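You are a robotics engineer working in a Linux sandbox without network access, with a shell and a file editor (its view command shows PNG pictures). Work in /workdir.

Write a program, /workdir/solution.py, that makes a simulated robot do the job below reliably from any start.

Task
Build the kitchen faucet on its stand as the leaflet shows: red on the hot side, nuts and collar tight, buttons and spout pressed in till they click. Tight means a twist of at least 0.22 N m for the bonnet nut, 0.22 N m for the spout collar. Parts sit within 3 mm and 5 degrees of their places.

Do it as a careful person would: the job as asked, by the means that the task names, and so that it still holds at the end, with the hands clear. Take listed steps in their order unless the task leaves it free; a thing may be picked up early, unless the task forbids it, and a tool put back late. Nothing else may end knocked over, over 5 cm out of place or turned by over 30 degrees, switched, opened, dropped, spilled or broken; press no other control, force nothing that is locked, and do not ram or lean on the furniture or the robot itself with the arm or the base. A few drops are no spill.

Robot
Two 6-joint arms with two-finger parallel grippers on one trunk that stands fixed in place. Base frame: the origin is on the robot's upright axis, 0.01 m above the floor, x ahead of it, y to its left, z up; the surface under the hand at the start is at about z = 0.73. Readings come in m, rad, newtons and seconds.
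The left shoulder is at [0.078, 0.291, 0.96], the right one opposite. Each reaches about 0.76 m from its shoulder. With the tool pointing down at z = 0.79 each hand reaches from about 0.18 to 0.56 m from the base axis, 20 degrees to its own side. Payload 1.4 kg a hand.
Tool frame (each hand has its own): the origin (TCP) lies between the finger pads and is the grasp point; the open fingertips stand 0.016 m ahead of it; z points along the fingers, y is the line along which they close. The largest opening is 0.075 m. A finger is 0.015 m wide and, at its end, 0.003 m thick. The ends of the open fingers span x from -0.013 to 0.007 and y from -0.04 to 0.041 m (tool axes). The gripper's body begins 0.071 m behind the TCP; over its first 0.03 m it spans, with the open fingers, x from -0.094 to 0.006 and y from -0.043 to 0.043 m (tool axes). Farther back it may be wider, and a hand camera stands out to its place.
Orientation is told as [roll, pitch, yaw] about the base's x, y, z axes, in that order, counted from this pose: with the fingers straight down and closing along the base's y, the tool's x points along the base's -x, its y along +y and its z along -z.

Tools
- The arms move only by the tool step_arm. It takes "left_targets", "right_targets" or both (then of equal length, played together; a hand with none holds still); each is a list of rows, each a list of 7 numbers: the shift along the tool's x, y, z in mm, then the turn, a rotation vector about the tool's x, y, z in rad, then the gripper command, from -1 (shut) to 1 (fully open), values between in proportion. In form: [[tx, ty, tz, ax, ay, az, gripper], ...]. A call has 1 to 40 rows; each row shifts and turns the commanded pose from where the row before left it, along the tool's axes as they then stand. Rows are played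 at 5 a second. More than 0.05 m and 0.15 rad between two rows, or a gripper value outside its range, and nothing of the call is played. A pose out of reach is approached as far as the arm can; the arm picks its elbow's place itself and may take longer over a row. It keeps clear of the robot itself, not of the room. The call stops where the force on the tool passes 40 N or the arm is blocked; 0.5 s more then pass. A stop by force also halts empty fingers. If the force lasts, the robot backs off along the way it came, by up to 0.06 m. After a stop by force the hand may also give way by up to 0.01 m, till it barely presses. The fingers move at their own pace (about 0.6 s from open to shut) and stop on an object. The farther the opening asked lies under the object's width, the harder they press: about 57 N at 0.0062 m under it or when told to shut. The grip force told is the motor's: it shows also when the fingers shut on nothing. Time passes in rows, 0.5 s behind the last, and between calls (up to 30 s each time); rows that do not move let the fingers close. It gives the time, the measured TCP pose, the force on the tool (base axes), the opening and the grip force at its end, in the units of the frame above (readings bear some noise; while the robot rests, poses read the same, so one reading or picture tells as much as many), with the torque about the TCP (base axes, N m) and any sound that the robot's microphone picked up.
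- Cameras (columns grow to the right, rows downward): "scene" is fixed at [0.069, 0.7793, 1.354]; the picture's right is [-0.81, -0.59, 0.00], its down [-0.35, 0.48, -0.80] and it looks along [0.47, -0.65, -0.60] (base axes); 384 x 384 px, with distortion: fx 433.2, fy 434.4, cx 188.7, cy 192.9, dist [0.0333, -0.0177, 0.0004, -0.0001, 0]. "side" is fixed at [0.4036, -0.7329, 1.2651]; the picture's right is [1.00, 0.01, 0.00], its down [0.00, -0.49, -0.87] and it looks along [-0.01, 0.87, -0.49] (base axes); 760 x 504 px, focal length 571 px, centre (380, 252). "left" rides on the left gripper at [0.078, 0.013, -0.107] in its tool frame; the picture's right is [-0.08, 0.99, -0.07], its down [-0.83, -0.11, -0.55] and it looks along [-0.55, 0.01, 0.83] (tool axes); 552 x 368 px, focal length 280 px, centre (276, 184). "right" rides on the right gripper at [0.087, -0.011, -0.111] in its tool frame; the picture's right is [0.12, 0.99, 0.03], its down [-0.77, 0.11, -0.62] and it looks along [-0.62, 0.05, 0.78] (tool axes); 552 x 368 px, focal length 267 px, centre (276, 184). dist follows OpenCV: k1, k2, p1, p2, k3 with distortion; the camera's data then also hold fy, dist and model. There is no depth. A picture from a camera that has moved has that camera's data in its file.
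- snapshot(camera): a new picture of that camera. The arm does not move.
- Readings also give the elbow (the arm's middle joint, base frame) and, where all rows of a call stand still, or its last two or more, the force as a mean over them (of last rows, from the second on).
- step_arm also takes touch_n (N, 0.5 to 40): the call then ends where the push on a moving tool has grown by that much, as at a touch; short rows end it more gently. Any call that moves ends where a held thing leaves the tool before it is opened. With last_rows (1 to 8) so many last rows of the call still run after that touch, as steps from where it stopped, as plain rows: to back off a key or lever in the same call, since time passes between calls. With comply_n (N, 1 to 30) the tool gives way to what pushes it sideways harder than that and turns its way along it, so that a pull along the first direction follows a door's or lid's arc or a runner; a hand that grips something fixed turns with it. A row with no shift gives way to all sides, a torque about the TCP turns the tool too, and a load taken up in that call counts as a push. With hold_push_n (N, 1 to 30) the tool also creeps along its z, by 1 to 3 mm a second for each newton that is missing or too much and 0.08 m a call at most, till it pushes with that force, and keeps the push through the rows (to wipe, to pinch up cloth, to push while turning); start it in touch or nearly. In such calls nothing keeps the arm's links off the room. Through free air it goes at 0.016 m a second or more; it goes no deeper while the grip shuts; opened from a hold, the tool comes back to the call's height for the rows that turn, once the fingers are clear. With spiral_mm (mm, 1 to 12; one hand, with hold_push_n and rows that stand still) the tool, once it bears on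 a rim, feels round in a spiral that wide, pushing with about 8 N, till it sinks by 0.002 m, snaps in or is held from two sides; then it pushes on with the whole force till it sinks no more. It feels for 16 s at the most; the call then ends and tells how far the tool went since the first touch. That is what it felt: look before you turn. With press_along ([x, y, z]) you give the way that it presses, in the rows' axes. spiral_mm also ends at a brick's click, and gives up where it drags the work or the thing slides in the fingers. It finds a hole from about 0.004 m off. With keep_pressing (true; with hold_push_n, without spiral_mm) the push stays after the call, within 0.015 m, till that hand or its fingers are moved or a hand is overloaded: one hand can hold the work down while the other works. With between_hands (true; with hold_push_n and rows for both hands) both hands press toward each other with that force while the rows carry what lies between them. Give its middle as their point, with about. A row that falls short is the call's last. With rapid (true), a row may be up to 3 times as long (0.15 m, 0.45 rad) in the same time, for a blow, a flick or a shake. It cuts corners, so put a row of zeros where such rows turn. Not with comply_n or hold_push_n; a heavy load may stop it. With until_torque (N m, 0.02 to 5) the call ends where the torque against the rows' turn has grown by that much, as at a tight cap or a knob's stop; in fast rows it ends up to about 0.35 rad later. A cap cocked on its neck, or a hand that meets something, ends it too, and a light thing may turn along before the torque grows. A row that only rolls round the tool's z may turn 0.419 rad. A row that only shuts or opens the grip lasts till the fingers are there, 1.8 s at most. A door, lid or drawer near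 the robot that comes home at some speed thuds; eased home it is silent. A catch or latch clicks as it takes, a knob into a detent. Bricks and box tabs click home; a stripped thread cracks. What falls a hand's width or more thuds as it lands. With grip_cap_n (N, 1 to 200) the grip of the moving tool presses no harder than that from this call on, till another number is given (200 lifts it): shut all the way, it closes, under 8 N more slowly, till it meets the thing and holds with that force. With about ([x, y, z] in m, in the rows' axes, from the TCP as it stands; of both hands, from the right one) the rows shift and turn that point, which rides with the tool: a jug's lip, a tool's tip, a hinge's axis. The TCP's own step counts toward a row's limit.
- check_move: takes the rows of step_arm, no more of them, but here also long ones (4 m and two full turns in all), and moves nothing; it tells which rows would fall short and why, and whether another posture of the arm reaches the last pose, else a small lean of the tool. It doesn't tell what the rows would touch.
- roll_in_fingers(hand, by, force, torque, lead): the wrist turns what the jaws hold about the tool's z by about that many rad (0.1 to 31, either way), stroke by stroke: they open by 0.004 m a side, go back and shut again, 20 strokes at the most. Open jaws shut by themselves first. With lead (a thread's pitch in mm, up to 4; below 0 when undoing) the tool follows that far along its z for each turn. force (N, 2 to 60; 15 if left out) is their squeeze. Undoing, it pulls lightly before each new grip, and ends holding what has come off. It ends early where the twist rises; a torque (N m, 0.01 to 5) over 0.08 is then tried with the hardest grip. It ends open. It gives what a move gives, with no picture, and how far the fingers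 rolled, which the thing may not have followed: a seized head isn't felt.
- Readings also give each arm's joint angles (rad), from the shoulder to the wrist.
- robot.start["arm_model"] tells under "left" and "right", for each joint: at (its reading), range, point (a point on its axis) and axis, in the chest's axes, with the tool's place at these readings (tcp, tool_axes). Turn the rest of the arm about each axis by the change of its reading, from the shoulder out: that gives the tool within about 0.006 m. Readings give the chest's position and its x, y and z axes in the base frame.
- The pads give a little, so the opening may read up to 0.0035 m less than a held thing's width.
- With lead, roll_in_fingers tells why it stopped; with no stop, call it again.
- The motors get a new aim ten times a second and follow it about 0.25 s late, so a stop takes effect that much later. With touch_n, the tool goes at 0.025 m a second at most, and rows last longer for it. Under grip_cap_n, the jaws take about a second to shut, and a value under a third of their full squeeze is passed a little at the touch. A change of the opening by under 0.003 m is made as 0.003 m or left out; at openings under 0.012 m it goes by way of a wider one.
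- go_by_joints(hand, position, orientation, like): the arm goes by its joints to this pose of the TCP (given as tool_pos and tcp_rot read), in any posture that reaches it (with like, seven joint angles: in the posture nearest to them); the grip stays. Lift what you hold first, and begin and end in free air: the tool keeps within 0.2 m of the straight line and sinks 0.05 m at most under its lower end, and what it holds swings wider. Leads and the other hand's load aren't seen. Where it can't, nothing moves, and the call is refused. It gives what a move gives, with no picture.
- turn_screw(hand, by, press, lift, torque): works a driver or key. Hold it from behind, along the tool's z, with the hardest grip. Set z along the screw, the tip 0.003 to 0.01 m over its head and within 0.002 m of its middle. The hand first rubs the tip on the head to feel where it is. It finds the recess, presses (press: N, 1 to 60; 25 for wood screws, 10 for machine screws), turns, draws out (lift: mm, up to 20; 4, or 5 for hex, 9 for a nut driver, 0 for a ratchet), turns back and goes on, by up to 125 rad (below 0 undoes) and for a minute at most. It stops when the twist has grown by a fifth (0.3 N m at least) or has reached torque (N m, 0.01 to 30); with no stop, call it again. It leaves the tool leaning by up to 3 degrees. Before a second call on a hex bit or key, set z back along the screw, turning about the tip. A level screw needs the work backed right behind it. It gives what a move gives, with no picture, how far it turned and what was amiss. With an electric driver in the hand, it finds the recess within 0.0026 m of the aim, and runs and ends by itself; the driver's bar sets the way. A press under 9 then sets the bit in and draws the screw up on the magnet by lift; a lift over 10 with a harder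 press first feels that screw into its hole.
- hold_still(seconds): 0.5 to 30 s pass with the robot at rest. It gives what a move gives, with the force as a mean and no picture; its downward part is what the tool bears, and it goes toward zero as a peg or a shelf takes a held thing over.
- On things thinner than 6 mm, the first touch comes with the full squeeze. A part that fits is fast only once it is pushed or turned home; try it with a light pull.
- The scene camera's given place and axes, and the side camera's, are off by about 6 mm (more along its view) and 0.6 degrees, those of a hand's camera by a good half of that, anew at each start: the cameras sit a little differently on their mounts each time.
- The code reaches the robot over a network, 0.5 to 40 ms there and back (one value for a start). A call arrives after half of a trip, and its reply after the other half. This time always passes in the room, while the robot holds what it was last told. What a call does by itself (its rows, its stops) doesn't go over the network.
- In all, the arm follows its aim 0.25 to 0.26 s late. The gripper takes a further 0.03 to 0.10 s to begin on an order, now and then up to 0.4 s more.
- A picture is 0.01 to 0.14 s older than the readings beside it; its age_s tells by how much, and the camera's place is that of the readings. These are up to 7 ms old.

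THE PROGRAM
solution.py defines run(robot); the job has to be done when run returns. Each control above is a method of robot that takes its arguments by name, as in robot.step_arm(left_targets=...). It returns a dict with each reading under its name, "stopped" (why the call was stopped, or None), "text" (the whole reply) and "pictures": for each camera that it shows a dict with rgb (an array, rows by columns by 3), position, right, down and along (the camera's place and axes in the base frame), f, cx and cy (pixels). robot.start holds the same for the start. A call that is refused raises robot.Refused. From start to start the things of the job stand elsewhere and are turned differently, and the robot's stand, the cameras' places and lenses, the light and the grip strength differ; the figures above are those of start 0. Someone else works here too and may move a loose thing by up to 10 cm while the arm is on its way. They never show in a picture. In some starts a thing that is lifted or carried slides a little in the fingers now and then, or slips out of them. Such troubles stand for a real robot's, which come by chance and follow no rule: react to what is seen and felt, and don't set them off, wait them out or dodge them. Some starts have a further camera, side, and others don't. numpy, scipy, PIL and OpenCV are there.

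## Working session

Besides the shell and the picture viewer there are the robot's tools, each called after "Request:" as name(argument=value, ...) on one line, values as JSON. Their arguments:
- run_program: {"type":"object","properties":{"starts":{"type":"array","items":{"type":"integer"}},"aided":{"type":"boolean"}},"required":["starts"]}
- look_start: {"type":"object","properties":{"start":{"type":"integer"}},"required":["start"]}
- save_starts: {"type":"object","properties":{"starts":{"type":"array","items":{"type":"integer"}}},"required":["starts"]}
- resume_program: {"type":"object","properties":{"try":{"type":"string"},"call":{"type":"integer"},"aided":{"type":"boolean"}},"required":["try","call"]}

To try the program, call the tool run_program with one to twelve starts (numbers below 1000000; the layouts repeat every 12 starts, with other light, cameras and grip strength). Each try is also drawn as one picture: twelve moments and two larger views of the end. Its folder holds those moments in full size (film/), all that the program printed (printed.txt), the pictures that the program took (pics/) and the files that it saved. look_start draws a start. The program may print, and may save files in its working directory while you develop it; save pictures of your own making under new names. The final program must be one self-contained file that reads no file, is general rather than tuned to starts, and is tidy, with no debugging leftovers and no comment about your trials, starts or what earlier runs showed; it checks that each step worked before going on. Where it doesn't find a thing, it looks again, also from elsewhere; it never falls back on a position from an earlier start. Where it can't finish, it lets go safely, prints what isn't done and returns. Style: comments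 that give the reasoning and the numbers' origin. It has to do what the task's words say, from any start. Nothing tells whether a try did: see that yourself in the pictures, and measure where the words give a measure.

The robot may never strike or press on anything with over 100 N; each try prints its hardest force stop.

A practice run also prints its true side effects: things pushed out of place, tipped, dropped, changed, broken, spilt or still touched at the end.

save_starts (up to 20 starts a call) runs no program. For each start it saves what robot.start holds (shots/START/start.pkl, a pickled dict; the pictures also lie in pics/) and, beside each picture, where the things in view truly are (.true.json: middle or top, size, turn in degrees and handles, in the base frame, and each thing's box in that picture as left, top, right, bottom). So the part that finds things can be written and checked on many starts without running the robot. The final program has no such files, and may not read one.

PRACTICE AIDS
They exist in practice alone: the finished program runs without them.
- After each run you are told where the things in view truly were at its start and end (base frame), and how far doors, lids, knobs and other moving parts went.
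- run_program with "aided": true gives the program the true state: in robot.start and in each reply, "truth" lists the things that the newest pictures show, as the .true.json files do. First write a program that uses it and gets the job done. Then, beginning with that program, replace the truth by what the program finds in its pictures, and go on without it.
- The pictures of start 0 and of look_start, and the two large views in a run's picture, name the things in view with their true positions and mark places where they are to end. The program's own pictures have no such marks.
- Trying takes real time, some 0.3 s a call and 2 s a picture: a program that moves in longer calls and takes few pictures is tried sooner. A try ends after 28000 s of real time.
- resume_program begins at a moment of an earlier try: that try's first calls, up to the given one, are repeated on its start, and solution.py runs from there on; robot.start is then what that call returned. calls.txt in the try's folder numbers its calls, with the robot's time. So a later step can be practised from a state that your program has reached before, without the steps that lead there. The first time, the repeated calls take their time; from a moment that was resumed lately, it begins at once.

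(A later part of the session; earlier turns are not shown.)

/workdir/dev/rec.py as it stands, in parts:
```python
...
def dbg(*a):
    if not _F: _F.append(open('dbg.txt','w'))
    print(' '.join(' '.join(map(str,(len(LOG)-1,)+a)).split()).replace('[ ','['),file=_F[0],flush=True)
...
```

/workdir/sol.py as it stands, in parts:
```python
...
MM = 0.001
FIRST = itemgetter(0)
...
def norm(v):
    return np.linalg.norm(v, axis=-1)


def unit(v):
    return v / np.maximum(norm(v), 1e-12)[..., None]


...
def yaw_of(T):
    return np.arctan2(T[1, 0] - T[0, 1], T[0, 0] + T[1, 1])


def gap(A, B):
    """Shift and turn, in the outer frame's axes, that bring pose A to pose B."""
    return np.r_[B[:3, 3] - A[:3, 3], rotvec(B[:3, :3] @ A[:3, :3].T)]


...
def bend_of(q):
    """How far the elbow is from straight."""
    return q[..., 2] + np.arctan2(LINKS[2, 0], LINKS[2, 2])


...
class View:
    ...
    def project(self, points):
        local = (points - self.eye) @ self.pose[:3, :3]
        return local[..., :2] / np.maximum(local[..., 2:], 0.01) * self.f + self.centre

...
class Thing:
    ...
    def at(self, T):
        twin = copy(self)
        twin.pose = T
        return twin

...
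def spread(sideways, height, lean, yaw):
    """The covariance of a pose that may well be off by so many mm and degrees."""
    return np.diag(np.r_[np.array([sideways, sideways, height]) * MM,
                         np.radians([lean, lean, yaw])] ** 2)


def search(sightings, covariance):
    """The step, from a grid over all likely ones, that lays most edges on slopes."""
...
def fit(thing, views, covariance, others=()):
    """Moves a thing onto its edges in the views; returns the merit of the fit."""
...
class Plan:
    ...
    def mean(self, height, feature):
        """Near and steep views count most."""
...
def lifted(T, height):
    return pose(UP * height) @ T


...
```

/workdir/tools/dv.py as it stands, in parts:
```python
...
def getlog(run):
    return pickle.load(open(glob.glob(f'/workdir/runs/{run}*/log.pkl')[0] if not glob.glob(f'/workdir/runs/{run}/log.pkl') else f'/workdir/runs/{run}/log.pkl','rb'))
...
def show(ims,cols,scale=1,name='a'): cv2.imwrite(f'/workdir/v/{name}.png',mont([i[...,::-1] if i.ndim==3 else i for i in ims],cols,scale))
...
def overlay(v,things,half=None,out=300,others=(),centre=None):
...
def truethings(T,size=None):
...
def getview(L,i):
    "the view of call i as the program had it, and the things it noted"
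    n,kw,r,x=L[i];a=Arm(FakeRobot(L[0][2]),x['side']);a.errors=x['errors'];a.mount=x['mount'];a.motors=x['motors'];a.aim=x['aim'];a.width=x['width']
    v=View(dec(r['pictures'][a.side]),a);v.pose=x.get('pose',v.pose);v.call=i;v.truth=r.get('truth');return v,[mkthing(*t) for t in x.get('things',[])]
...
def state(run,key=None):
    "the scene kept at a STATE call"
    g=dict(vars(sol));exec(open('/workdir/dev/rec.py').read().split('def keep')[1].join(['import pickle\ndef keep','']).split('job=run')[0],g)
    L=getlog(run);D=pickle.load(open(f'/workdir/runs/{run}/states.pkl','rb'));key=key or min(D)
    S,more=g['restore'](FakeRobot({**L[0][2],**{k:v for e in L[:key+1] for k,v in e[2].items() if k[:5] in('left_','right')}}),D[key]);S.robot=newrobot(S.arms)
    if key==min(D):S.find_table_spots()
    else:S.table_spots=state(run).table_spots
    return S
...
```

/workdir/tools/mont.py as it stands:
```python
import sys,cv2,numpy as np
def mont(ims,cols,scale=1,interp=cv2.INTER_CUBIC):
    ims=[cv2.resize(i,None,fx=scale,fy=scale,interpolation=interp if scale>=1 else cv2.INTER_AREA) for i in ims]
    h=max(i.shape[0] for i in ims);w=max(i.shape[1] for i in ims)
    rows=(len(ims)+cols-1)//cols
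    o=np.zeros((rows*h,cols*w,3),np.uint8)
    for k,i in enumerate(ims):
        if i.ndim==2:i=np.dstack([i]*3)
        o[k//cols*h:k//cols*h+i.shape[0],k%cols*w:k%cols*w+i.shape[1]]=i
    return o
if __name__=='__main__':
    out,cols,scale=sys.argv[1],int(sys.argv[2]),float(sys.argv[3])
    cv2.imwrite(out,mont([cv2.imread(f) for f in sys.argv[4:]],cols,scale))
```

```bash
cd /workdir && cat src/00_head.py src/20_arm.py src/50_fit.py
```

```text
"""Builds the kitchen faucet on its stand."""
from collections import Counter
from contextlib import suppress
from copy import copy
from functools import cache, cached_property
from itertools import combinations, product
from operator import itemgetter

import cv2
import numpy as np
from scipy import ndimage, sparse
from scipy.sparse.csgraph import connected_components
from scipy.spatial import ConvexHull
from scipy.spatial.distance import cdist
from scipy.spatial.transform import Rotation

MM = 0.001
FIRST = itemgetter(0)
UP = np.array([0.0, 0.0, 1.0])


class Trouble(Exception):
    """A step did not work; the text says what was seen or felt."""


# ---------------------------------------------------------------------------------------------
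# One soft arm
# ---------------------------------------------------------------------------------------------

# Measured on this kind of arm, joint by joint from the shoulder out.
FRICTION = np.array([7, 20, 16, 13, 13, 13]) * 1e-3  # rad by which a joint trails its aim
BREAKAWAY = FRICTION * [1.5, 1.8, 1.3, 1.5, 1.5, 1.5]  # rad of lead that starts it in one row
SCATTER = np.array([1.7, 2.5, 5, 2.2, 1.5, 2]) * 1e-3  # rad by which a nudge misses
STIFFNESS = np.array([80, 80, 80, 10, 10, 10.0])     # N m per rad between aim and motor
WINDUP = np.array([0.06, 0.06, 0.06, 0.12, 0.16, 0.16])  # gear twist per rad of that lag
BACKLASH = np.array([2.3, 0, 0, 0, 0, 0]) * 1e-3     # play that gravity does not take up
WRIST_SAG = 0.010     # rad by which the wrist gives when the hand is held out level
SHOULDER_SAG = 0.012  # rad per metre that the wrist stands out from the shoulder
FOOT_LEAN = np.array([0, -0.015])  # rad by which an arm's foot mostly leans back
OPENING = 0.075


def sag(q):
    pitch = q[1] + q[2] + q[3]
    out = LINKS[1, 2] * np.sin(q[1]) + LINKS[2, 0] * np.cos(q[1] + q[2])
    return np.array([0, SHOULDER_SAG * out, 0, -WRIST_SAG * np.sin(pitch),
                     -0.7 * WRIST_SAG * np.sin(q[4]) * np.cos(pitch), 0])


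class Arm:
    """Keeps the motors' aim, the readings and the calibration of one arm.

    The aim is worked out joint by joint, so that friction can be allowed for and a push is
    a pure force; step_arm gets the tool poses that belong to those joint angles."""

    def __init__(self, robot, side):
        self.robot, self.side = robot, side
        model = robot.start["arm_model"][side]
        self.foot = np.array(robot.start["chest position"]) + [*model["point"][0][:2], 0]
        ends = (np.array(model["range"])[JOINTS].T - JOINT_ZERO) * JOINT_SIGN[side]
        self.low, self.high = ends.min(axis=0), ends.max(axis=0)
        self.errors = np.zeros(11)  # six joints' offsets, the foot's lean (2) and shift (3)
        self.mount = None           # the camera's pose in the tool frame
        self.load = self.hold = None  # the thing in the fingers, and its pose in the tool frame
        self.grip = None              # the grip in which it was taken
        self.jaws, self.load_width, self.clicks = 1.0, 0.0, 0
        self.kicks, self.trim = np.array([-BREAKAWAY, BREAKAWAY]), np.zeros(6)
        self.parking = np.array([0.9 if side == "left" else -0.9, 0, 0, -0.15, 0, 0])
        self.read(robot.start)
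        self.aim, self.aim_known = self.motors.copy(), False

    def read(self, reply):
        """Takes in a reply's readings."""
        side = self.side
        self.motors = (np.array(reply[side + "_joint angles"])[JOINTS] - JOINT_ZERO) \
            * JOINT_SIGN[side]
        self.told = pose(reply[side + "_tool_pos"],
                         Rotation.from_euler("xyz", reply[side + "_tcp_rot"]).as_rotvec()) \
            @ FINGERS_DOWN
        self.width = reply[side + "_width"]
        self.twist = reply[side + "_ft_torque"][2]

    @property
    def offset(self):
        """True joint angles minus their readings."""
        return self.errors[:6]

    @property
    def base(self):
        return pose(self.foot + self.errors[8:], [*self.errors[6:8] + FOOT_LEAN, 0])

    @property
    def q(self):
        """Best estimate of the true joint angles."""
        lag = self.aim - self.motors
        return (self.motors + self.offset + sag(self.motors) - WINDUP * lag
                - BACKLASH * np.clip(lag / (0.7 * FRICTION), -1, 1))

    @property
    def tool(self):
        return forward(self.base, self.q)

    @property
    def parked(self):
        return norm(self.q - self.parking) < 0.2

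    @property
    def holds(self):
        """Whether the fingers still have the load where they took it."""
        return bool(self.load) and abs(self.width - self.load_width) < 3 * MM

    def motors_for(self, q):
        return q - self.offset - sag(q)

    def slack(self, q):
        """How far (rad) true joint angles stay from the joints' ends and a straight elbow."""
        m = q - self.offset
        least = np.minimum(np.minimum(m - self.low, self.high - m).min(axis=-1), bend_of(q) - 0.3)
        return np.nan_to_num(least, nan=-1.0)

    def play(self, aims, **options):
        """Sends motor aims, one a row; more rows where a step would be too long for one."""
        aims = self.spaced(np.clip(aims, self.low + 0.004, self.high - 0.004))
        for first in range(0, len(aims), 40):
            T = forward(self.base, np.array([self.aim, *aims[first:first + 40]]))
            steps = inv(T[:-1]) @ T[1:]
            rows = np.c_[steps[:, :3, 3] / MM, rotvec(steps[:, :3, :3]), [self.jaws] * len(steps)]
            try:
                reply = self.robot.step_arm(**{self.side + "_targets": rows.tolist()}, **options)
            except self.robot.Refused as refusal:
                raise Trouble(str(refusal)) from refusal
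            self.read(reply)
            self.aim = aims[first + len(rows) - 1]
            if self.load and reply["stopped"]:
                self.load.pose = forward(self.base, self.motors + self.offset) @ self.hold
            self.clicks += any(sound in str(reply.get("heard")) for sound in ("snap", "click"))
            if reply["stopped"] or "out of reach" in reply["text"]:
                self.aim, self.aim_known = self.motors.copy(), False  # the command is dropped
                if reply["stopped"] or norm(aims[-1] - self.motors) > 0.1:
                    raise Trouble(reply["stopped"] or f"the {self.side} arm fell short")

    def fix_aim(self):
        """Rows go on from the robot's own command, which strays from the aim in the course of
        many rows. go_by_joints sets it outright; the arm must be in free air."""
        T = forward(pose(self.foot), self.aim) @ FINGERS_DOWN
        like = np.insert(self.aim * JOINT_SIGN[self.side] + JOINT_ZERO, 2, 0)
        with suppress(self.robot.Refused):
            self.read(self.robot.go_by_joints(
                hand=self.side, position=T[:3, 3].tolist(), like=like.tolist(),
                orientation=Rotation.from_matrix(T[:3, :3]).as_euler("xyz").tolist()))
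            self.aim_known = True

    def spaced(self, aims):
        out = [self.aim]
        for aim in aims:
            count = 1
            while self.rows(np.linspace(out[-1], aim, count + 1)).max() > 1:
                count += 1
            out += list(np.linspace(out[-1], aim, count + 1)[1:])
        return out[1:]

    def rows(self, path):
        """The length of each step in rows, which may have 0.05 m and 0.15 rad."""
        T = forward(self.base, path)
        steps = inv(T[:-1]) @ T[1:]
        return np.max([norm(steps[:, :3, 3]) / 0.048, norm(rotvec(steps[:, :3, :3])) / 0.145,
                       np.abs(np.diff(path, axis=0)).max(axis=1) / 0.2], axis=0)

    def effort(self, q, force, point=None):
        """By how much the aims must lead for the hand to give a force (and torque) at a point."""
        return jacobian(self.base, q, point)[:len(force)].T @ force / STIFFNESS

    def rest(self, motors):
        """The aim that leaves the joints in the middle of their friction."""
        if not self.load:
            return motors + self.trim
        q, (weight, middle) = motors + self.offset, WEIGHTS[self.load.kind]
        point = apply(forward(self.base, q) @ self.hold, np.array(middle) * MM)
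        return motors + self.trim + self.effort(q, UP * weight * self.load.size ** 3, point)

    def aims_along(self, path):
        """Aims for a path of the motors, each leading by its joint's friction."""
        way, aims = np.zeros(6), []
        for before, motors in zip(path, path[1:]):
            way = np.clip(way + (motors - before) / 0.002, -1, 1)
            aims.append(self.rest(motors) + FRICTION * way)
        return np.array(aims)

    def follow(self, *legs, pace=1.0, lead=0.0):
        """Runs through legs of true joint angles, easing in and out of each, since the arm
        overshoots at a sudden stop. lead is added to all aims."""
        path = [self.motors]
        for leg in legs:
            leg = np.array([path[-1]] + [self.motors_for(q) for q in leg])
            length = np.r_[0, np.cumsum(self.rows(leg))]
            t = np.linspace(0, 1, int(1.6 * length[-1] / pace) + 5)[1:]
            at = length[-1] * t ** 2 * (6 - 8 * t + 3 * t ** 2)
            path += list(np.column_stack([np.interp(at, length, joint) for joint in leg.T]))
        aims = self.aims_along(path)
        self.kicks = (self.kicks + [-BREAKAWAY, BREAKAWAY]) / 2  # they hold for one posture
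        self.play(np.r_[aims, aims[[-1, -1]], [self.rest(path[-1])]] + lead)

    def line(self, goal):
        """True joint angles along the straight way from here to a tool pose."""
        here = self.tool
        way = gap(here, goal)
        path = inverse(self.base, np.array([moved(here, way * t) for t in np.arange(1, 9) / 8]))
        if self.slack(path).min() < min(self.slack(self.q), 0) - 0.02:
            raise Trouble(f"the {self.side} arm does not reach that far")
        return path

    def nudge(self, change):
        """Moves joints by a few mrad. A steady aim would stick and then jump; short pulses
        past the breakaway let a joint creep up to its goal. What it then lacks or has too
        much corrects the next pulses."""
        goal, used = self.motors + change, np.array([change < 0, change > 0])
        rest = self.rest(goal) + self.kicks.mean(axis=0)
        pulse = np.where(change, self.rest(goal) + (self.kicks * used).sum(axis=0), rest)
        self.play([pulse, rest] * 3)
        lack = goal - self.motors
        stuck = lack * change > 0.9 * change ** 2
        self.kicks += used * np.clip(0.6 * lack + 0.0015 * stuck * np.sign(change), -0.004, 0.004)
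        # Near a straight elbow the robot's own joint aims part from these; a joint that runs
        # off unasked shows by how much.
        self.trim += np.where((change == 0) & (np.abs(lack) > 0.008), lack.clip(-0.02, 0.02), 0)

    def relax(self):
        self.play([self.rest(self.motors)])

    def set_grip(self, width, wait=True, **options):
        self.jaws = float(np.clip(2 * width / OPENING - 1, -1, 1))
        if wait:
            self.play([self.aim], **options)

    def look(self):
        picture = self.robot.snapshot(camera=self.side)["pictures"][self.side]
        return View(picture, self)

# ---------------------------------------------------------------------------------------------
# Fitting a shape's edges to pictures
# ---------------------------------------------------------------------------------------------

class Thing:
    """A shape at a pose and size."""

    def __init__(self, kind, at, size, colour=None):
        self.kind, self.pose, self.size, self.colour = kind, at, size, colour
        self.shape, self.name = SHAPES[kind], (kind, colour)

    def __str__(self):
        return f"{self.colour} {self.kind}" if self.colour else self.kind

    @property
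    def place(self):
        return self.pose[:3, 3]

    @property
    def middle(self):
        return self.point(*WEIGHTS[self.kind][1])

    @property
    def marks(self):
        """A few points on its edges."""
        return apply(self.pose, self.shape.edges[::12, :3] * self.size)

    def at(self, T):
        twin = copy(self)
        twin.pose = T
        return twin

    def carrying(self, other):
        """A thing made of this one and another, as they stand."""
        both, T = self.at(self.pose), inv(self.pose) @ other.pose
        both.shape = self.shape.joined(other.shape, pose(T[:3, 3] / self.size, rotvec(T[:3, :3])))
        return both

    def local(self, points):
        return (points - self.place) @ self.pose[:3, :3] / self.size

    def point(self, x, y, z):
        return apply(self.pose, np.array([x, y, z]) * MM * self.size)

    def distance(self, points, far=0.03):
        """Clearance of each point from the thing, up to far."""
        points, least = self.local(points), np.full(points.shape[:-1], far / self.size)
        for solid in self.shape.solids:
            near = norm(points - solid.middle) < solid.radius + least
            least[near] = np.minimum(least[near], solid.distance(points[near]))
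        return least * self.size

    def hides(self, points, eye, swell):
        points, eye = self.local(points), self.local(eye)
        hidden, lines = np.zeros(len(points), bool), unit(points - eye)
        for solid in self.shape.solids:
            to = solid.middle - eye
            near = ~hidden & (to @ to - (lines @ to) ** 2 < (solid.radius + 2 * abs(swell)) ** 2)
            if near.any():
                hidden[near] = solid.hides(points[near], eye, swell)
        return hidden


class Sighting:
    """Those edges of a thing that a view can see, past the hand and the other things."""

    def __init__(self, thing, view, others=()):
        self.thing, self.view = thing, view
        edges, eye = thing.shape.edges, thing.local(view.eye)
        self.index = np.arange(len(edges))[::max(1, int(norm(eye) / 0.17))]
        edges = edges[self.index]
        along, radius = edges[:, 3:6], edges[:, 6:]
        toward = eye - edges[:, :3]
        toward -= along * (toward * along).sum(axis=1, keepdims=True)
        share = np.minimum(np.abs(radius) / (norm(toward)[:, None] + 1e-9), 1)
        toward = unit(toward)
        points = edges[:, :3] + np.abs(radius) * share * toward \
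            + radius * np.sqrt(1 - share ** 2) * np.cross(along, toward)
        world = apply(thing.pose, points * thing.size)
        seen = (share[:, 0] < 0.6) & view.shows(world)
        for other in (thing, *[o for o in others if o is not thing]):
            if seen.any():
                swell = (-0.3 if other is thing else 0.8) * MM
                seen[seen] = ~other.hides(world[seen], view.eye, swell)
        self.points, self.along, self.most = points[seen], along[seen], len(seen)
        self.index = self.index[seen]

    def __len__(self):
        return len(self.points)

    def outline(self):
        """The samples in the room and in the picture, with the edges' normals there."""
        world = apply(self.thing.pose, self.points * self.thing.size)
        pixels = self.view.project(world)
        ahead = self.view.project(world + self.along @ self.thing.pose[:3, :3].T * 1e-4)
        return world, pixels, unit(ahead - pixels) @ [[0, 1], [-1, 0]]

    def profiles(self, pixels, normals, steps):
        """Across each edge: the slope that way, and how well the picture's edge lines up."""
        slope = self.view.slopes(pixels[:, None] + normals[:, None] * steps[:, None])
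        nx, ny = normals.T[..., None, None]
        across = norm(slope[..., :3] * nx + slope[..., 3:] * ny)
        return across, (across / (norm(slope) + 1e-9)) ** 6

    def peaks(self, pixels, normals, reach):
        """For each sample, the offset (px) of the likeliest edge across it, and its merit."""
        steps = np.arange(-int(3 * reach) - 2, int(3 * reach) + 3) * PROFILE_STEP
        across, lined_up = self.profiles(pixels, normals, steps)
        before, here, after = across[:, :-2], across[:, 1:-1], across[:, 2:]
        offset = steps[1:-1] + PROFILE_STEP / 2 * (before - after) \
            / np.minimum(before - 2 * here + after, -1e-9)
        merit = np.where((here >= before) & (here > after), here / (here + EDGE_CONTRAST)
                         * lined_up[:, 1:-1] / (1 + (offset / reach) ** 2), 0)
        best = np.arange(len(pixels)), merit.argmax(axis=1)
        return np.where(merit[best] > 0, offset[best], 0), merit[best]

    def merit(self, reach=1.0):
        """Near 0 on bare wood, 0.5 and more where the edges are there."""
        return self.peaks(*self.outline()[1:], reach)[1] if len(self) else np.zeros(0)

    def pulls(self, world, pixels, normals):
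        """How far (px) each edge moves with the thing's shift, turn and growth."""
        view, lever = self.view, world - self.thing.place
        depth = (world - view.eye) @ view.pose[:3, 2]
        pull = np.c_[normals * view.f, -(normals * (pixels - view.centre)).sum(axis=1)]
        pull = pull @ view.pose[:3, :3].T / depth[:, None]
        return np.c_[pull, np.cross(lever, pull), (lever * pull).sum(axis=1)]

    def equations(self, reach):
        """Normal equations for the thing's shift, turn and growth."""
        if not len(self):
            return np.zeros((7, 7)), np.zeros(7)
        outline = self.outline()
        offset, merit = self.peaks(*outline[1:], reach)
        J, weight = self.pulls(*outline), (merit / (0.7 * reach)) ** 2
        return J.T @ (J * weight[:, None]), J.T @ (offset * weight)


EDGE_CONTRAST = 0.02  # slope of log brightness per pixel at which an edge counts half
PROFILE_STEP = 0.6    # px


def spread(sideways, height, lean, yaw):
    """The covariance of a pose that may well be off by so many mm and degrees."""
    return np.diag(np.r_[np.array([sideways, sideways, height]) * MM,
                         np.radians([lean, lean, yaw])] ** 2)


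def search(sightings, covariance):
    """The step, from a grid over all likely ones, that lays most edges on slopes."""
    sightings = [(s, s.outline()) for s in sightings if len(s) > 5]
    if not sightings:
        return np.zeros(6)
    root = np.linalg.cholesky(covariance)
    J = np.vstack([s.pulls(*outline)[:, :6] for s, outline in sightings]) @ root
    sizes, ways = np.linalg.svd(J / np.sqrt(len(J)), full_matrices=False)[1:]
    mesh = 0.6  # px by which the edges move from one trial to the next
    while np.prod(2 * np.floor(2.6 * sizes / mesh) + 1) > 4000:
        mesh *= 1.1
    trials = np.array(list(product(*[np.arange(-n, n + 1) * mesh / max(size, 1e-9) for size in sizes
                                     for n in [int(2.6 * size / mesh)]]))) @ ways
    trials = trials[norm(trials) < 3]
    some = np.arange(0, len(J), 1 + len(J) // 700)
    at = (trials @ J[some].T / PROFILE_STEP).round().astype(int)
    far = np.abs(at).max() + 2
    across, lined_up = np.concatenate(
        [s.profiles(*outline[1:], np.arange(-far, far + 1) * PROFILE_STEP)
         for s, outline in sightings], axis=1)
    merit = ndimage.gaussian_filter1d(across / (across + 2 * EDGE_CONTRAST) * lined_up, mesh)
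    score = merit[some, at + far].mean(axis=1) * (1 - 0.012 * norm(trials) ** 2)
    return root @ trials[score.argmax()]


def merit_of(sightings, reach=1.0):
    return np.concatenate([s.merit(reach) for s in sightings] + [np.zeros(5)]).mean()


def likeliest(ways, views, others):
    """Of many poses of a thing, the one whose edges lie nearest to those in the views."""
    return max(ways, key=lambda way: merit_of([Sighting(way, view, others) for view in views], 2))


def fit(thing, views, covariance, others=()):
    """Moves a thing onto its edges in the views; returns the merit of the fit."""
    expected, prior = thing.pose, inv(covariance)
    thing.pose = moved(expected, search([Sighting(thing, v, others) for v in views], covariance))
    sightings = [Sighting(thing, view, others) for view in views]
    for reach in (2, 1.5, 1, 1, 0.8):
        H, g = prior.copy(), prior @ gap(thing.pose, expected)
        for sighting in sightings:
            dH, dg = sighting.equations(reach)
            H, g = H + dH[:6, :6], g + dg[:6]
        thing.pose = moved(thing.pose, np.linalg.solve(H, g))
    return merit_of(sightings)


def fit_loose(thing, views, covariance, others):
    """Like fit. A cartridge's square stem looks the same after a quarter turn, so both ways
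    are tried, and the lugs decide."""
    merit = fit(thing, views, covariance, others)
    if thing.kind == "cartridge":
        turned = thing.at(thing.pose @ spin(2, np.pi / 2))
        merit_turned = fit(turned, views, spread(0.7, 0.7, 0.2, 3), others)
        if merit_turned > merit + 0.01:
            merit, thing.pose = merit_turned, turned.pose
    return merit


def carried(lever):
    """Takes a shift and turn at one point to those at a point that far from it."""
    K = np.eye(6)
    K[:3, 3:] = -np.cross(np.eye(3), lever)
    return K
```

```bash
cd /workdir && awk '$1>=716 && $1<=830' runs/038_start62/dbg.txt | cut -c1-190 | grep -v travel | head -60
```

```text
716 SIDE 0.54 [-0.4 -0.5 2. -59.5 -30.6 -12.2] ('T', 436, 308, 78, 94.0, 4)
716 HOME [0.1 0.3 -0. -0.6 -0.2 10.8]
716 STATE {'n': 9, 'hot': 1}
716 None
716 PART lever inf None
716 MAKE WAY 3.3 right 60 45.0
721 loose spout 0.48 [0.8 2.5 -0.4 1.4 -13.8 2.7]
726 loose spout 0.54 [1.7 0.5 4.3 -18.8 13.4 15.7]
726 pick miss [3. 1.5 4.3 -21. 24.1 19.2]
732 loose spout 0.52 [-0.2 0.1 0. 2.3 -1.4 -41.2]
732 pick miss [0.3 -0.1 0.8 -20.9 43.9 -34.2]
738 loose spout 0.51 [0.4 -0.5 0.9 1.8 -1.8 -1.7]
738 pick miss [0.5 0.2 2.1 -14.8 23.8 1.1]
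740 loose spout 0.54 [-0.4 0.3 -0.6 -7.8 10.1 -63.7]
740 pick miss [0.3 0.6 0.5 -23. 35.5 -62.3]
741 width 0.0179 0.018197472158869958
745 PART lever inf None
745 RELAY [396. -72.] right 50 1.6 0.6
749 loose lever 0.26 [2.9 2.1 -1.3 -1.8 -2.4 86.2]
749 TROUBLE the lever is not where it was
752 SEARCH [('lever', None)] [699.3 -131. ]
769 found lever 1.20 [700.1 -132. 745.9]
769 PART lever inf None
769 RELAY [396. -72.] right 50 2.2 0.5
772 loose lever 0.32 [-4.9 2.4 -0. -0.1 -0.9 -132.1]
772 TROUBLE the lever is not where it was
775 SEARCH [('lever', None)] [700.1 -132. ]
792 found lever 1.07 [699.9 -132.3 745.1]
792 PART lever inf None
792 RELAY [396. -72.] right 45 5.8 0.5
795 loose lever 0.32 [1.8 1.9 -2.5 -1. -0.6 -46.8]
795 TROUBLE the lever is not where it was
798 SEARCH [('lever', None)] [699.9 -132.3]
815 found lever 1.14 [700.3 -132. 744.8]
815 PART lever inf None
815 RELAY [396. -72.] right 50 6.7 0.6
819 loose lever 0.24 [-4.5 4.8 -0.7 0.6 1. -87.3]
819 TROUBLE the lever is not where it was
826 real s 1390
```

```bash
cd /workdir && cat /tmp/v.py; cat tools/dv.py; ./py /tmp/v.py 038_start62 130 749 772 795 819
```

```text
from dv import *
import sys
L=getlog(sys.argv[1]);ims=[]
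half=int(sys.argv[2])
for i in map(int,sys.argv[3:]):
    v,T=getview(L,i)
    im=overlay(v,T,half=half,out=400);cv2.putText(im,str(i),(5,20),0,.6,(255,255,0),2);ims.append(im)
show(ims,4)
import sys,pickle,glob;sys.path[:0]=['/workdir','/workdir/tools']
from sol import *
import sol
from mont import mont
np.set_printoptions(precision=1,suppress=True,linewidth=200)
def getlog(run):
    return pickle.load(open(glob.glob(f'/workdir/runs/{run}*/log.pkl')[0] if not glob.glob(f'/workdir/runs/{run}/log.pkl') else f'/workdir/runs/{run}/log.pkl','rb'))
def dec(p): return {**p,'rgb':cv2.imdecode(np.frombuffer(p['rgb'],np.uint8),1)}
def show(ims,cols,scale=1,name='a'): cv2.imwrite(f'/workdir/v/{name}.png',mont([i[...,::-1] if i.ndim==3 else i for i in ims],cols,scale))
sol.dbg=print
class FakeRobot:
    def __init__(s,st): s.start=st
def loadviews(run,raw=True):
    "views with uncalibrated poses (raw) or as the program had them"
    L=getlog(run);rb=FakeRobot(L[0][2]);arms={h:Arm(rb,h) for h in('left','right')};V=[]
    for i,(n,kw,r,x) in enumerate(L):
        if 'time' in r:
            for a in arms.values(): a.read(r)
        if 'cp' in x:
            T=np.eye(4);T[:3,:3]=x['cR'];T[:3,3]=x['cp'];arms[x['h']].aim=inverse(arms[x['h']].base,T)
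        if n=='snapshot' and kw['camera'] in arms:
            a=arms[kw['camera']]
            if 'aim' in x: a.aim=x['aim']
            if not raw: a.offset=x['offset'];a.mount=x['mount']
            v=View(dec(r['pictures'][a.side]),a);v.call=i;v.x=x;v.truth=r.get('truth');V.append(v)
    return L,list(arms.values()),V
def overlay(v,things,half=None,out=300,others=(),centre=None):
    S=[Sighting(t,v,list(others)+list(things)) for t in things]
    P=[s.outline()[1] for s in S]
    c=centre if centre is not None else ((P[0].min(0)+P[0].max(0))/2 if len(P[0]) else v.project(things[0].place))
    if half is None: half=np.ptp(P[0],axis=0).max()/2+8 if len(P[0]) else 50
    k=out/(2*half);M=np.array([[k,0,out/2-k*c[0]],[0,k,out/2-k*c[1]]])
    im=cv2.warpAffine(v.rgb,M,(out,out),flags=cv2.INTER_CUBIC)
    for p,col in zip(P,[(0,255,0),(0,255,255),(255,0,255)]*20):
        for u in p@M[:,:2].T+M[:,2]: cv2.circle(im,tuple((u*16).round().astype(int)),10,col,-1,cv2.LINE_AA,4)
    return np.ascontiguousarray(im[::-1,::-1])
import warnings;warnings.filterwarnings('ignore',message='.*slice.*')
def ortho(T,z,xr,yr,k,W):
    x,y=np.meshgrid(np.arange(-xr,xr,1/k),np.arange(-yr,yr,1/k),indexing='ij');P=apply(T,np.stack([-x,-y,z+0*x],-1)*MM);a=[];
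    for v in W:
        p=v.project(P).astype(np.float32);im=cv2.remap(v.rgb,p,None,1).astype(np.float32);im[cv2.remap(v.free,p,None,0)==0]=np.nan;a.append(im)
    im=np.nan_to_num(np.nanmean(a,0)).astype(np.uint8);im[::10*k,::4]=255;im[::4,::10*k]=255;return im
def groups(pairs,reach=1.2,minn=15):
    "pairs: list of Sighting; per edge group the sideways(out)/up correction in mm"
    sh=pairs[0].thing.shape;gid=np.repeat(np.arange(len(sh.groups)),sh.groups);rows=[]
    for s in pairs:
        if not len(s):continue
        t,v=s.thing,s.view;w,p,n=s.outline();e=sh.edges[s.index]
        d=np.where(e[:,6:]!=0,unit(s.points-e[:,:3]),unit(np.cross(e[:,3:6],UP)))@t.pose[:3,:3].T
        rows.append((s,p,n,gid[s.index],np.c_[((v.project(w+d*MM)-p)*n).sum(1),((v.project(w+t.pose[:3,2]*MM)-p)*n).sum(1)]))
    X=np.zeros((len(sh.groups),2));G=np.concatenate([r[3] for r in rows]);J=np.vstack([r[4] for r in rows])
    for it in range(6):
        o,m=map(np.concatenate,zip(*[s.peaks(p+n*(j*X[g]).sum(1)[:,None],n,reach if it<3 else .9) for s,p,n,g,j in rows]))
        for g in set(G):
            k=G==g;A=J[k]*m[k,None];X[g]+=np.linalg.solve(A.T@A+np.eye(2)*.3,A.T@(o[k]*m[k]))
    for g in sorted(set(G)):
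        e=sh.edges[gid==g];c=e[:,:3].mean(0)/MM;k=G==g
        if k.sum()>=minn: print(f"  {t.kind} g{g} c=({c[0]:.1f},{c[1]:.1f},{c[2]:.1f})",f"sil {e[0,6]/MM:.1f}" if e[0,6] else ('line' if abs(e[0,3:6]@e[len(e)//3,3:6])>.999 else f"r={norm(e[:,:3]/MM-c).mean():.1f}"),f"n={k.sum()} m={m[k].mean():.2f} out {X[g,0]:+.1f} up {X[g,1]:+.1f}")
def truethings(T,size=None):
    "truth list -> Things"
    out=[]
    if size is None: size=[t['size'][0]/.2615 for t in T if 'plate' in t['name']][0]
    for t in T:
        k=t['name'].split()[-1];c=np.array(t['centre']);a=np.radians(t['yaw'])
        if k in('leaflet','carton'):continue
        c[2]=t['foot_top_z'][0]
        if k in('plate','cartridge','spout'):a+=np.pi/2
        P=pose(c,[0,0,a])
        if k=='lever':P=P@pose([-.0255*size,0,0])
        if k=='spout':P=P@pose([.0535*size,0,0])
        out.append(Thing(k,P,size,{'hot':'red','cold':'blue'}.get(t['name'].split()[0])));out[-1].tilt=t['tilt']
    return out
def mkthing(k,P,size,c,added):
    t=Thing(k,P,size,c)
    for kk,T in added:t.shape=t.shape.joined(SHAPES[kk],T)
    return t
def getview(L,i):
    "the view of call i as the program had it, and the things it noted"
    n,kw,r,x=L[i];a=Arm(FakeRobot(L[0][2]),x['side']);a.errors=x['errors'];a.mount=x['mount'];a.motors=x['motors'];a.aim=x['aim'];a.width=x['width']
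    v=View(dec(r['pictures'][a.side]),a);v.pose=x.get('pose',v.pose);v.call=i;v.truth=r.get('truth');return v,[mkthing(*t) for t in x.get('things',[])]
def full(L,i,k=1.5,marks=True):
    v,T=getview(L,i);im=cv2.resize(v.rgb,None,fx=k,fy=k,interpolation=cv2.INTER_CUBIC)
    for t,col in zip(T if marks else [],[(0,255,0),(0,255,255),(255,0,255)]*9):
        s=Sighting(t,v,T)
        if len(s):
            for u in (s.outline()[1]+.5)*k-.5: cv2.circle(im,tuple((u*16).round().astype(int)),9,col,-1,cv2.LINE_AA,4)
    cv2.putText(im,str(i),(5,20),0,.6,(255,255,0),2);return im
class Replay:
    "gives the logged replies in order"
    class Refused(Exception):pass
    def __init__(s,L): s.L=L;s.i=0;s.start=L[0][2]
    def __getattr__(s,n):
        def f(**kw):
            s.i+=1;m,_,r,_=s.L[s.i];assert m==n,(s.i,m,n)
            return {**r,'pictures':{c:dec(p) for c,p in r['pictures'].items()}}
        return f
def swept(run):
    L=getlog(run);R=Replay(L);arms=[Arm(R,h) for h in('left','right')];return L,arms,sweep(arms)
def alltruth(L,upto=66):
    T={}
    for e in L[:upto]:
        for t in e[2].get('truth') or []:
            if not any(k[0]==t['name'] and norm(np.array(k[1:])-t['centre'][:2])<.01 for k in T):T[(t['name'],*t['centre'][:2])]=t
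    return truethings(list(T.values()))
import resource
def mem(): return resource.getrusage(0).ru_maxrss//1024
def newrobot(arms):
    r=Shape().box(-150, 177, -447, 447, 795, 872)
    for a in arms:r.turned([(74, 860), (74, 1050)], *a.foot[:2] / MM)
    return r.solids
def state(run,key=None):
    "the scene kept at a STATE call"
    g=dict(vars(sol));exec(open('/workdir/dev/rec.py').read().split('def keep')[1].join(['import pickle\ndef keep','']).split('job=run')[0],g)
    L=getlog(run);D=pickle.load(open(f'/workdir/runs/{run}/states.pkl','rb'));key=key or min(D)
    S,more=g['restore'](FakeRobot({**L[0][2],**{k:v for e in L[:key+1] for k,v in e[2].items() if k[:5] in('left_','right')}}),D[key]);S.robot=newrobot(S.arms)
    if key==min(D):S.find_table_spots()
    else:S.table_spots=state(run).table_spots
    return S
def scene_at(n,step):
    "layout n, planned up to that step (parts taken in y order)"
    import os
    f=f'/tmp/e_{n}.pkl';d=sol.dbg;sol.dbg=lambda*a:0
    if not os.path.exists(f):
        S,T=pickle.load(open(f'/tmp/d_008_start{n}.pkl','rb'))
        for t in T:
            if not any(t.name==u.name and norm((t.place-u.place)[:2])<.02 for u in S.things):t.pose[2,3]=S.table;S.things.append(t)
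        S.wanted=Counter();S.last_seen={};S.find_tall_things();S.hot_side();S.find_table_spots();S.views=S.rays=[];pickle.dump(S,open(f,'wb'))
    S=pickle.load(open(f,'rb'));sol.dbg=d
    S.wanted=Counter();S.last_seen={};S.failed_tools=[];S.robot=newrobot(S.arms)
    for a in S.arms:a.jaws=1;a.grip=None
    for t in S.things:t.shape=SHAPES[t.kind]
    S.things+=[Thing('rest',lifted(t.pose,-.012),t.size) for t in S.things if t.kind=='plate']
    for k,c,y in STEPS[:step+1]:
        seat=Seat(S,k,c,y);p=locate(seat)
        if (k,c,y)==STEPS[step]:return S,seat,p
        S.things.remove(p);S.stand.shape=S.stand.carrying(p.at(seat.pose)).shape
```

View /workdir/v/a.png

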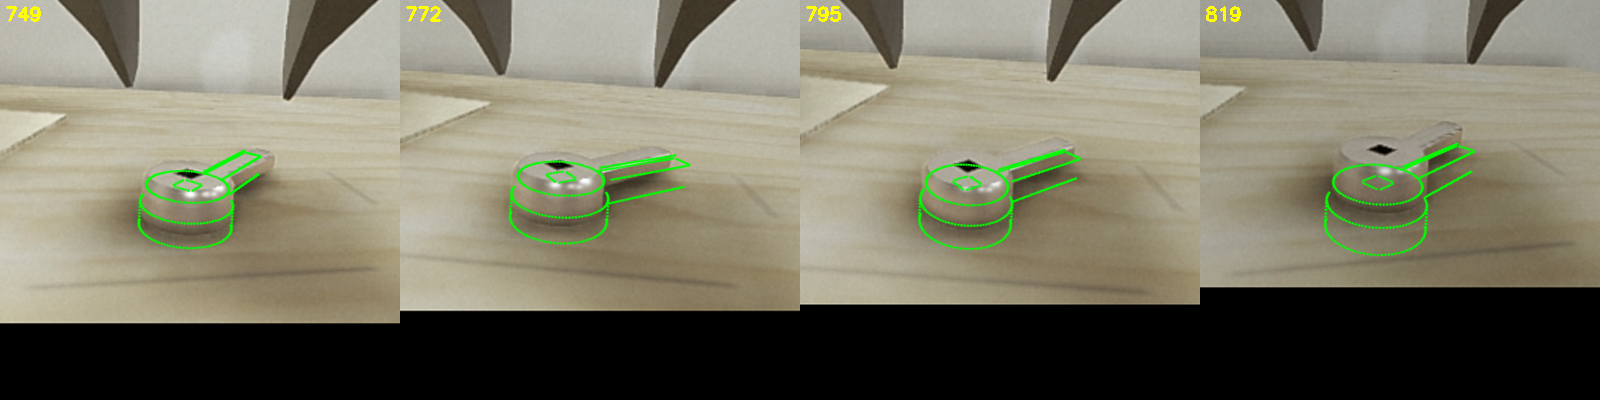

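```bash
cd /workdir && cat > /tmp/a.py <<'E'
from dv import *
L=getlog('038_start62')
S=state('038_start62',716)
lev=[t for t in S.things if t.kind=='lever'][0]
print(S.table,lev.place*1000,np.degrees(yaw_of(lev.pose)))
for i in (749,772,795,819):
    v,T=getview(L,i)
    tr=[t for t in truethings(v.truth,S.size) if t.kind=='lever']
    x=L[i][3]
    print(i,'bend',round(float(bend_of(x['motors'])),2),'q',x['motors'].round(2),'lag',(x['aim']-x['motors'])*1000,[t.place*1000 for t in tr])
    for sp in ((4,2,.3,4),(4,5,.3,4),(6,6,.5,5)):
        p=lev.at(lev.pose);m=fit(p,[v],spread(*sp));print('   ',sp,round(m,2),gap(lev.pose,p.pose)*1000)
E
./py /tmp/a.py; grep -h "loose" runs/03[5-8]*/dbg.txt | awk '{print}' | head -0; cat > /tmp/b.py <<'E'
import glob,re,numpy as np
R=[]
for f in sorted(glob.glob('/workdir/runs/03[3-8]*/dbg.txt')):
    prev=''
    for l in open(f):
        m=re.search(r'loose (.*) (\d\.\d\d) \[(.*)\]',l)
        if m and 'travel' in prev:
            R.append((f.split('/')[-2],l.split()[0],m[1],float(m[2]),np.array(m[3].split(),float)))
        prev=l
A=np.array([r[4] for r in R]);print(len(R),A.mean(0).round(1),A.std(0).round(1))
for r in R:
    if r[3]<.42 or np.linalg.norm(r[4][:3])>6: print(*r)
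E
python3 /tmp/b.py
```

```text
0.7445461636522629 [ 699.3 -131.   744.5] -43.00090568347731
749 bend 0.61 q [ 0.3  1.2 -0.7 -1.3 -0.5 -0.5] lag [  1.7  12.4 -12.8  -1.3   1.2   1.8] [array([437.7, 284.1, 818. ]), array([ 705.8, -127.4,  740. ])]
    (4, 2, 0.3, 4) 0.26 [ 2.9  2.1 -1.3 -1.8 -2.4 86.2]
    (4, 5, 0.3, 4) 0.27 [-0.9  3.   0.8 -2.2 -1.6 -9.3]
    (6, 6, 0.5, 5) 0.3 [  3.5   1.9  -4.4  -0.6   4.9 -84.6]
772 bend 0.78 q [ 0.3  1.1 -0.6 -1.4 -0.2 -0.2] lag [  1.6  12.5 -11.   -2.8  -2.4  -0.5] [array([437.7, 284.1, 818. ]), array([ 705.8, -127.4,  740. ])]
    (4, 2, 0.3, 4) 0.34 [ -4.4   1.1  -1.4   0.3  -3.  -15.9]
    (4, 5, 0.3, 4) 0.35 [-3.7  1.1 -1.8  1.3 -2.8 -9.8]
    (6, 6, 0.5, 5) 0.32 [   3.6    3.4   -2.5    2.9   -6.6 -141.9]
795 bend 0.54 q [ 0.3  1.2 -0.8 -1.2 -0.2 -0.3] lag [ -1.5  19.  -11.8   4.9  -3.2   0.7] [array([437.7, 284.1, 818. ]), array([ 705.8, -127.4,  740. ])]
    (4, 2, 0.3, 4) 0.27 [ -4.4   1.4  -2.4  -0.8  -0.2 -13. ]
    (4, 5, 0.3, 4) 0.27 [ 0.6  0.8 -5.5 -0.6  0.3 15.8]
    (6, 6, 0.5, 5) 0.27 [-1.4  1.7 -4.8 -0.3  1.7  5.1]
819 bend 0.55 q [ 0.4  1.2 -0.8 -1.2 -0.5 -0.5] lag [ -1.   21.8 -12.5   9.1   2.    0.2] [array([437.7, 284.1, 818. ]), array([ 705.8, -127.4,  740. ])]
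    (4, 2, 0.3, 4) 0.24 [  -3.2    3.8   -0.5    0.4    1.7 -130.6]
    (4, 5, 0.3, 4) 0.24 [   1.7    3.5   -3.     1.6    2.9 -127.4]
    (6, 6, 0.5, 5) 0.23 [   0.     2.3   -2.1    3.1    0.8 -113.9]
245 [ 1.3 -0.   1.   2.3  0.7 -1. ] [ 2.1  2.2  1.7 13.2 10.8 24.1]
033_start43 115 red cartridge 0.41 [  6.9  -3.4  -2.6   1.4 -11.3  -8.9]
033_start43 543 bell 0.37 [-4.1 -9.6  1.1 -1.1 -9.8 -4. ]
033_start46 134 red cartridge 0.49 [ 2.5 -5.9 -2.7 -7.  -7.1  3.7]
033_start46 821 lever 0.09 [ 2.8 -3.2  0.2  0.3  0.6 42. ]
033_start46 888 red button 0.0 [ 0.  0.  0.  0.  0. -0.]
033_start46 917 red button 0.0 [0.  0.  0.  2.6 0.9 0. ]
033_start46 928 red button 0.0 [ 0.   0.   0.   0.1 -0.  -0. ]
033_start46 939 red button 0.0 [ 0.   0.   0.   0.1 -0.   0. ]
033_start47 801 bell 0.1 [ 6.8  1.6  0.5 -0.1  0.8  0.1]
033_start47 1264 spout 0.19 [  3.1   1.2  -0.5  35.3  62.6 128.1]
036_start37 1024 blue button 0.15 [-2.  -1.1 -1.4 -0.2  0.1 -0. ]
036_start41 877 spout 0.62 [  4.8   3.1   3.  -12.7   2.2  25.9]
036_start42 122 red cartridge 0.53 [  3.9   4.2  -2.4   4.5  -8.7 -16.2]
036_start42 178 blue cartridge 0.48 [  1.2   5.4  -2.8  10.   -1.4 -30.4]
036_start42 651 bell 0.63 [-4.3 -7.5  3.5  3.4  6.6  0.3]
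036_start42 688 lever 0.09 [   3.6    0.9    1.1    0.8   -0.2 -153.7]
036_start42 703 lever 0.35 [  7.4   5.1   4.2   0.2  -1.7 -46.3]
036_start42 730 lever 0.38 [-6.  -6.4  1.2 -0.7  3.   0.7]
036_start42 778 lever 0.58 [ 6.4 -0.8 -1.6 -0.8 -5.8 -1.7]
036_start58 1137 red button 0.17 [ 3.7 -5.9  0.9 -0.  -0.3  0.2]
037_start42 176 spout 0.55 [  5.7   3.3   0.3 -13.   -4.4   5.8]
038_start62 749 lever 0.26 [ 2.9  2.1 -1.3 -1.8 -2.4 86.2]
038_start62 772 lever 0.32 [-4.900e+00  2.400e+00 -0.000e+00 -1.000e-01 -9.000e-01 -1.321e+02]
038_start62 795 lever 0.32 [  1.8   1.9  -2.5  -1.   -0.6 -46.8]
038_start62 819 lever 0.24 [ -4.5   4.8  -0.7   0.6   1.  -87.3]
038_start67 550 bell 0.59 [ -1.8  -7.    1.    9.1   4.1 -30.4]
038_start67 860 spout 0.59 [  5.2   3.4   2.9 -17.1  -6.5 -19.9]
038_start71 836 spout 0.39 [  3.4   1.8   0.9  22.6 -20.6 -29.9]
038_start71 879 spout 0.45 [  7.5  -0.2  -1.3  -5.  -16.9   1.9]
```

```bash
cd /workdir && cat > /tmp/a.py <<'E'
from dv import *
L=getlog('038_start62')
S=state('038_start62',716)
lev=[t for t in S.things if t.kind=='lever'][0]
ims=[];ims2=[]
for i in (749,772,795,819):
    v,T=getview(L,i)
    R=[]
    for dz in range(-4,22,2):
        p=lev.at(lifted(lev.pose,dz*MM));m=fit(p,[v],spread(2,1,.5,4));R.append((m,p))
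    print(i,[round(r[0],2) for r in R])
    m,p=max(R,key=FIRST);print('   ',round(m,2),gap(lev.pose,p.pose)*1000,'sight',unit(lev.place-v.eye).round(2)*100,norm(lev.place-v.eye))
    c=v.project(lev.place+[0,0,.015])
    ims.append(overlay(v,[lev],half=90,out=380,centre=c));ims2.append(overlay(v,[p],half=90,out=380,centre=c))
show(ims+ims2,4)
E
./py /tmp/a.py
```

```text
749 [np.float64(0.26), np.float64(0.28), np.float64(0.27), np.float64(0.43), np.float64(0.43), np.float64(0.42), np.float64(0.29), np.float64(0.3), np.float64(0.27), np.float64(0.27), np.float64(0.24), np.float64(0.25), np.float64(0.26)]
    0.43 [  3.5   1.9   2.9   6.4  -0.9 -14.3] sight [ 89. -13. -43.] 0.16536989165863517
772 [np.float64(0.33), np.float64(0.34), np.float64(0.32), np.float64(0.32), np.float64(0.42), np.float64(0.38), np.float64(0.28), np.float64(0.27), np.float64(0.27), np.float64(0.27), np.float64(0.22), np.float64(0.26), np.float64(0.26)]
    0.42 [  2.1   3.3   3.4   4.2   4.6 -95. ] sight [ 89.   9. -44.] 0.16621750426277185
795 [np.float64(0.29), np.float64(0.3), np.float64(0.32), np.float64(0.31), np.float64(0.46), np.float64(0.45), np.float64(0.44), np.float64(0.28), np.float64(0.28), np.float64(0.26), np.float64(0.26), np.float64(0.25), np.float64(0.21)]
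    0.46 [ 3.6  0.6  4.1  1.4 11.  -1.8] sight [ 85.   5. -52.] 0.1701040419134501
819 [np.float64(0.22), np.float64(0.24), np.float64(0.23), np.float64(0.28), np.float64(0.26), np.float64(0.27), np.float64(0.44), np.float64(0.43), np.float64(0.41), np.float64(0.28), np.float64(0.28), np.float64(0.26), np.float64(0.25)]
    0.44 [  5.7   1.2   7.9   4.7  -2.8 -16.3] sight [ 87. -17. -46.] 0.16494652815208685
```

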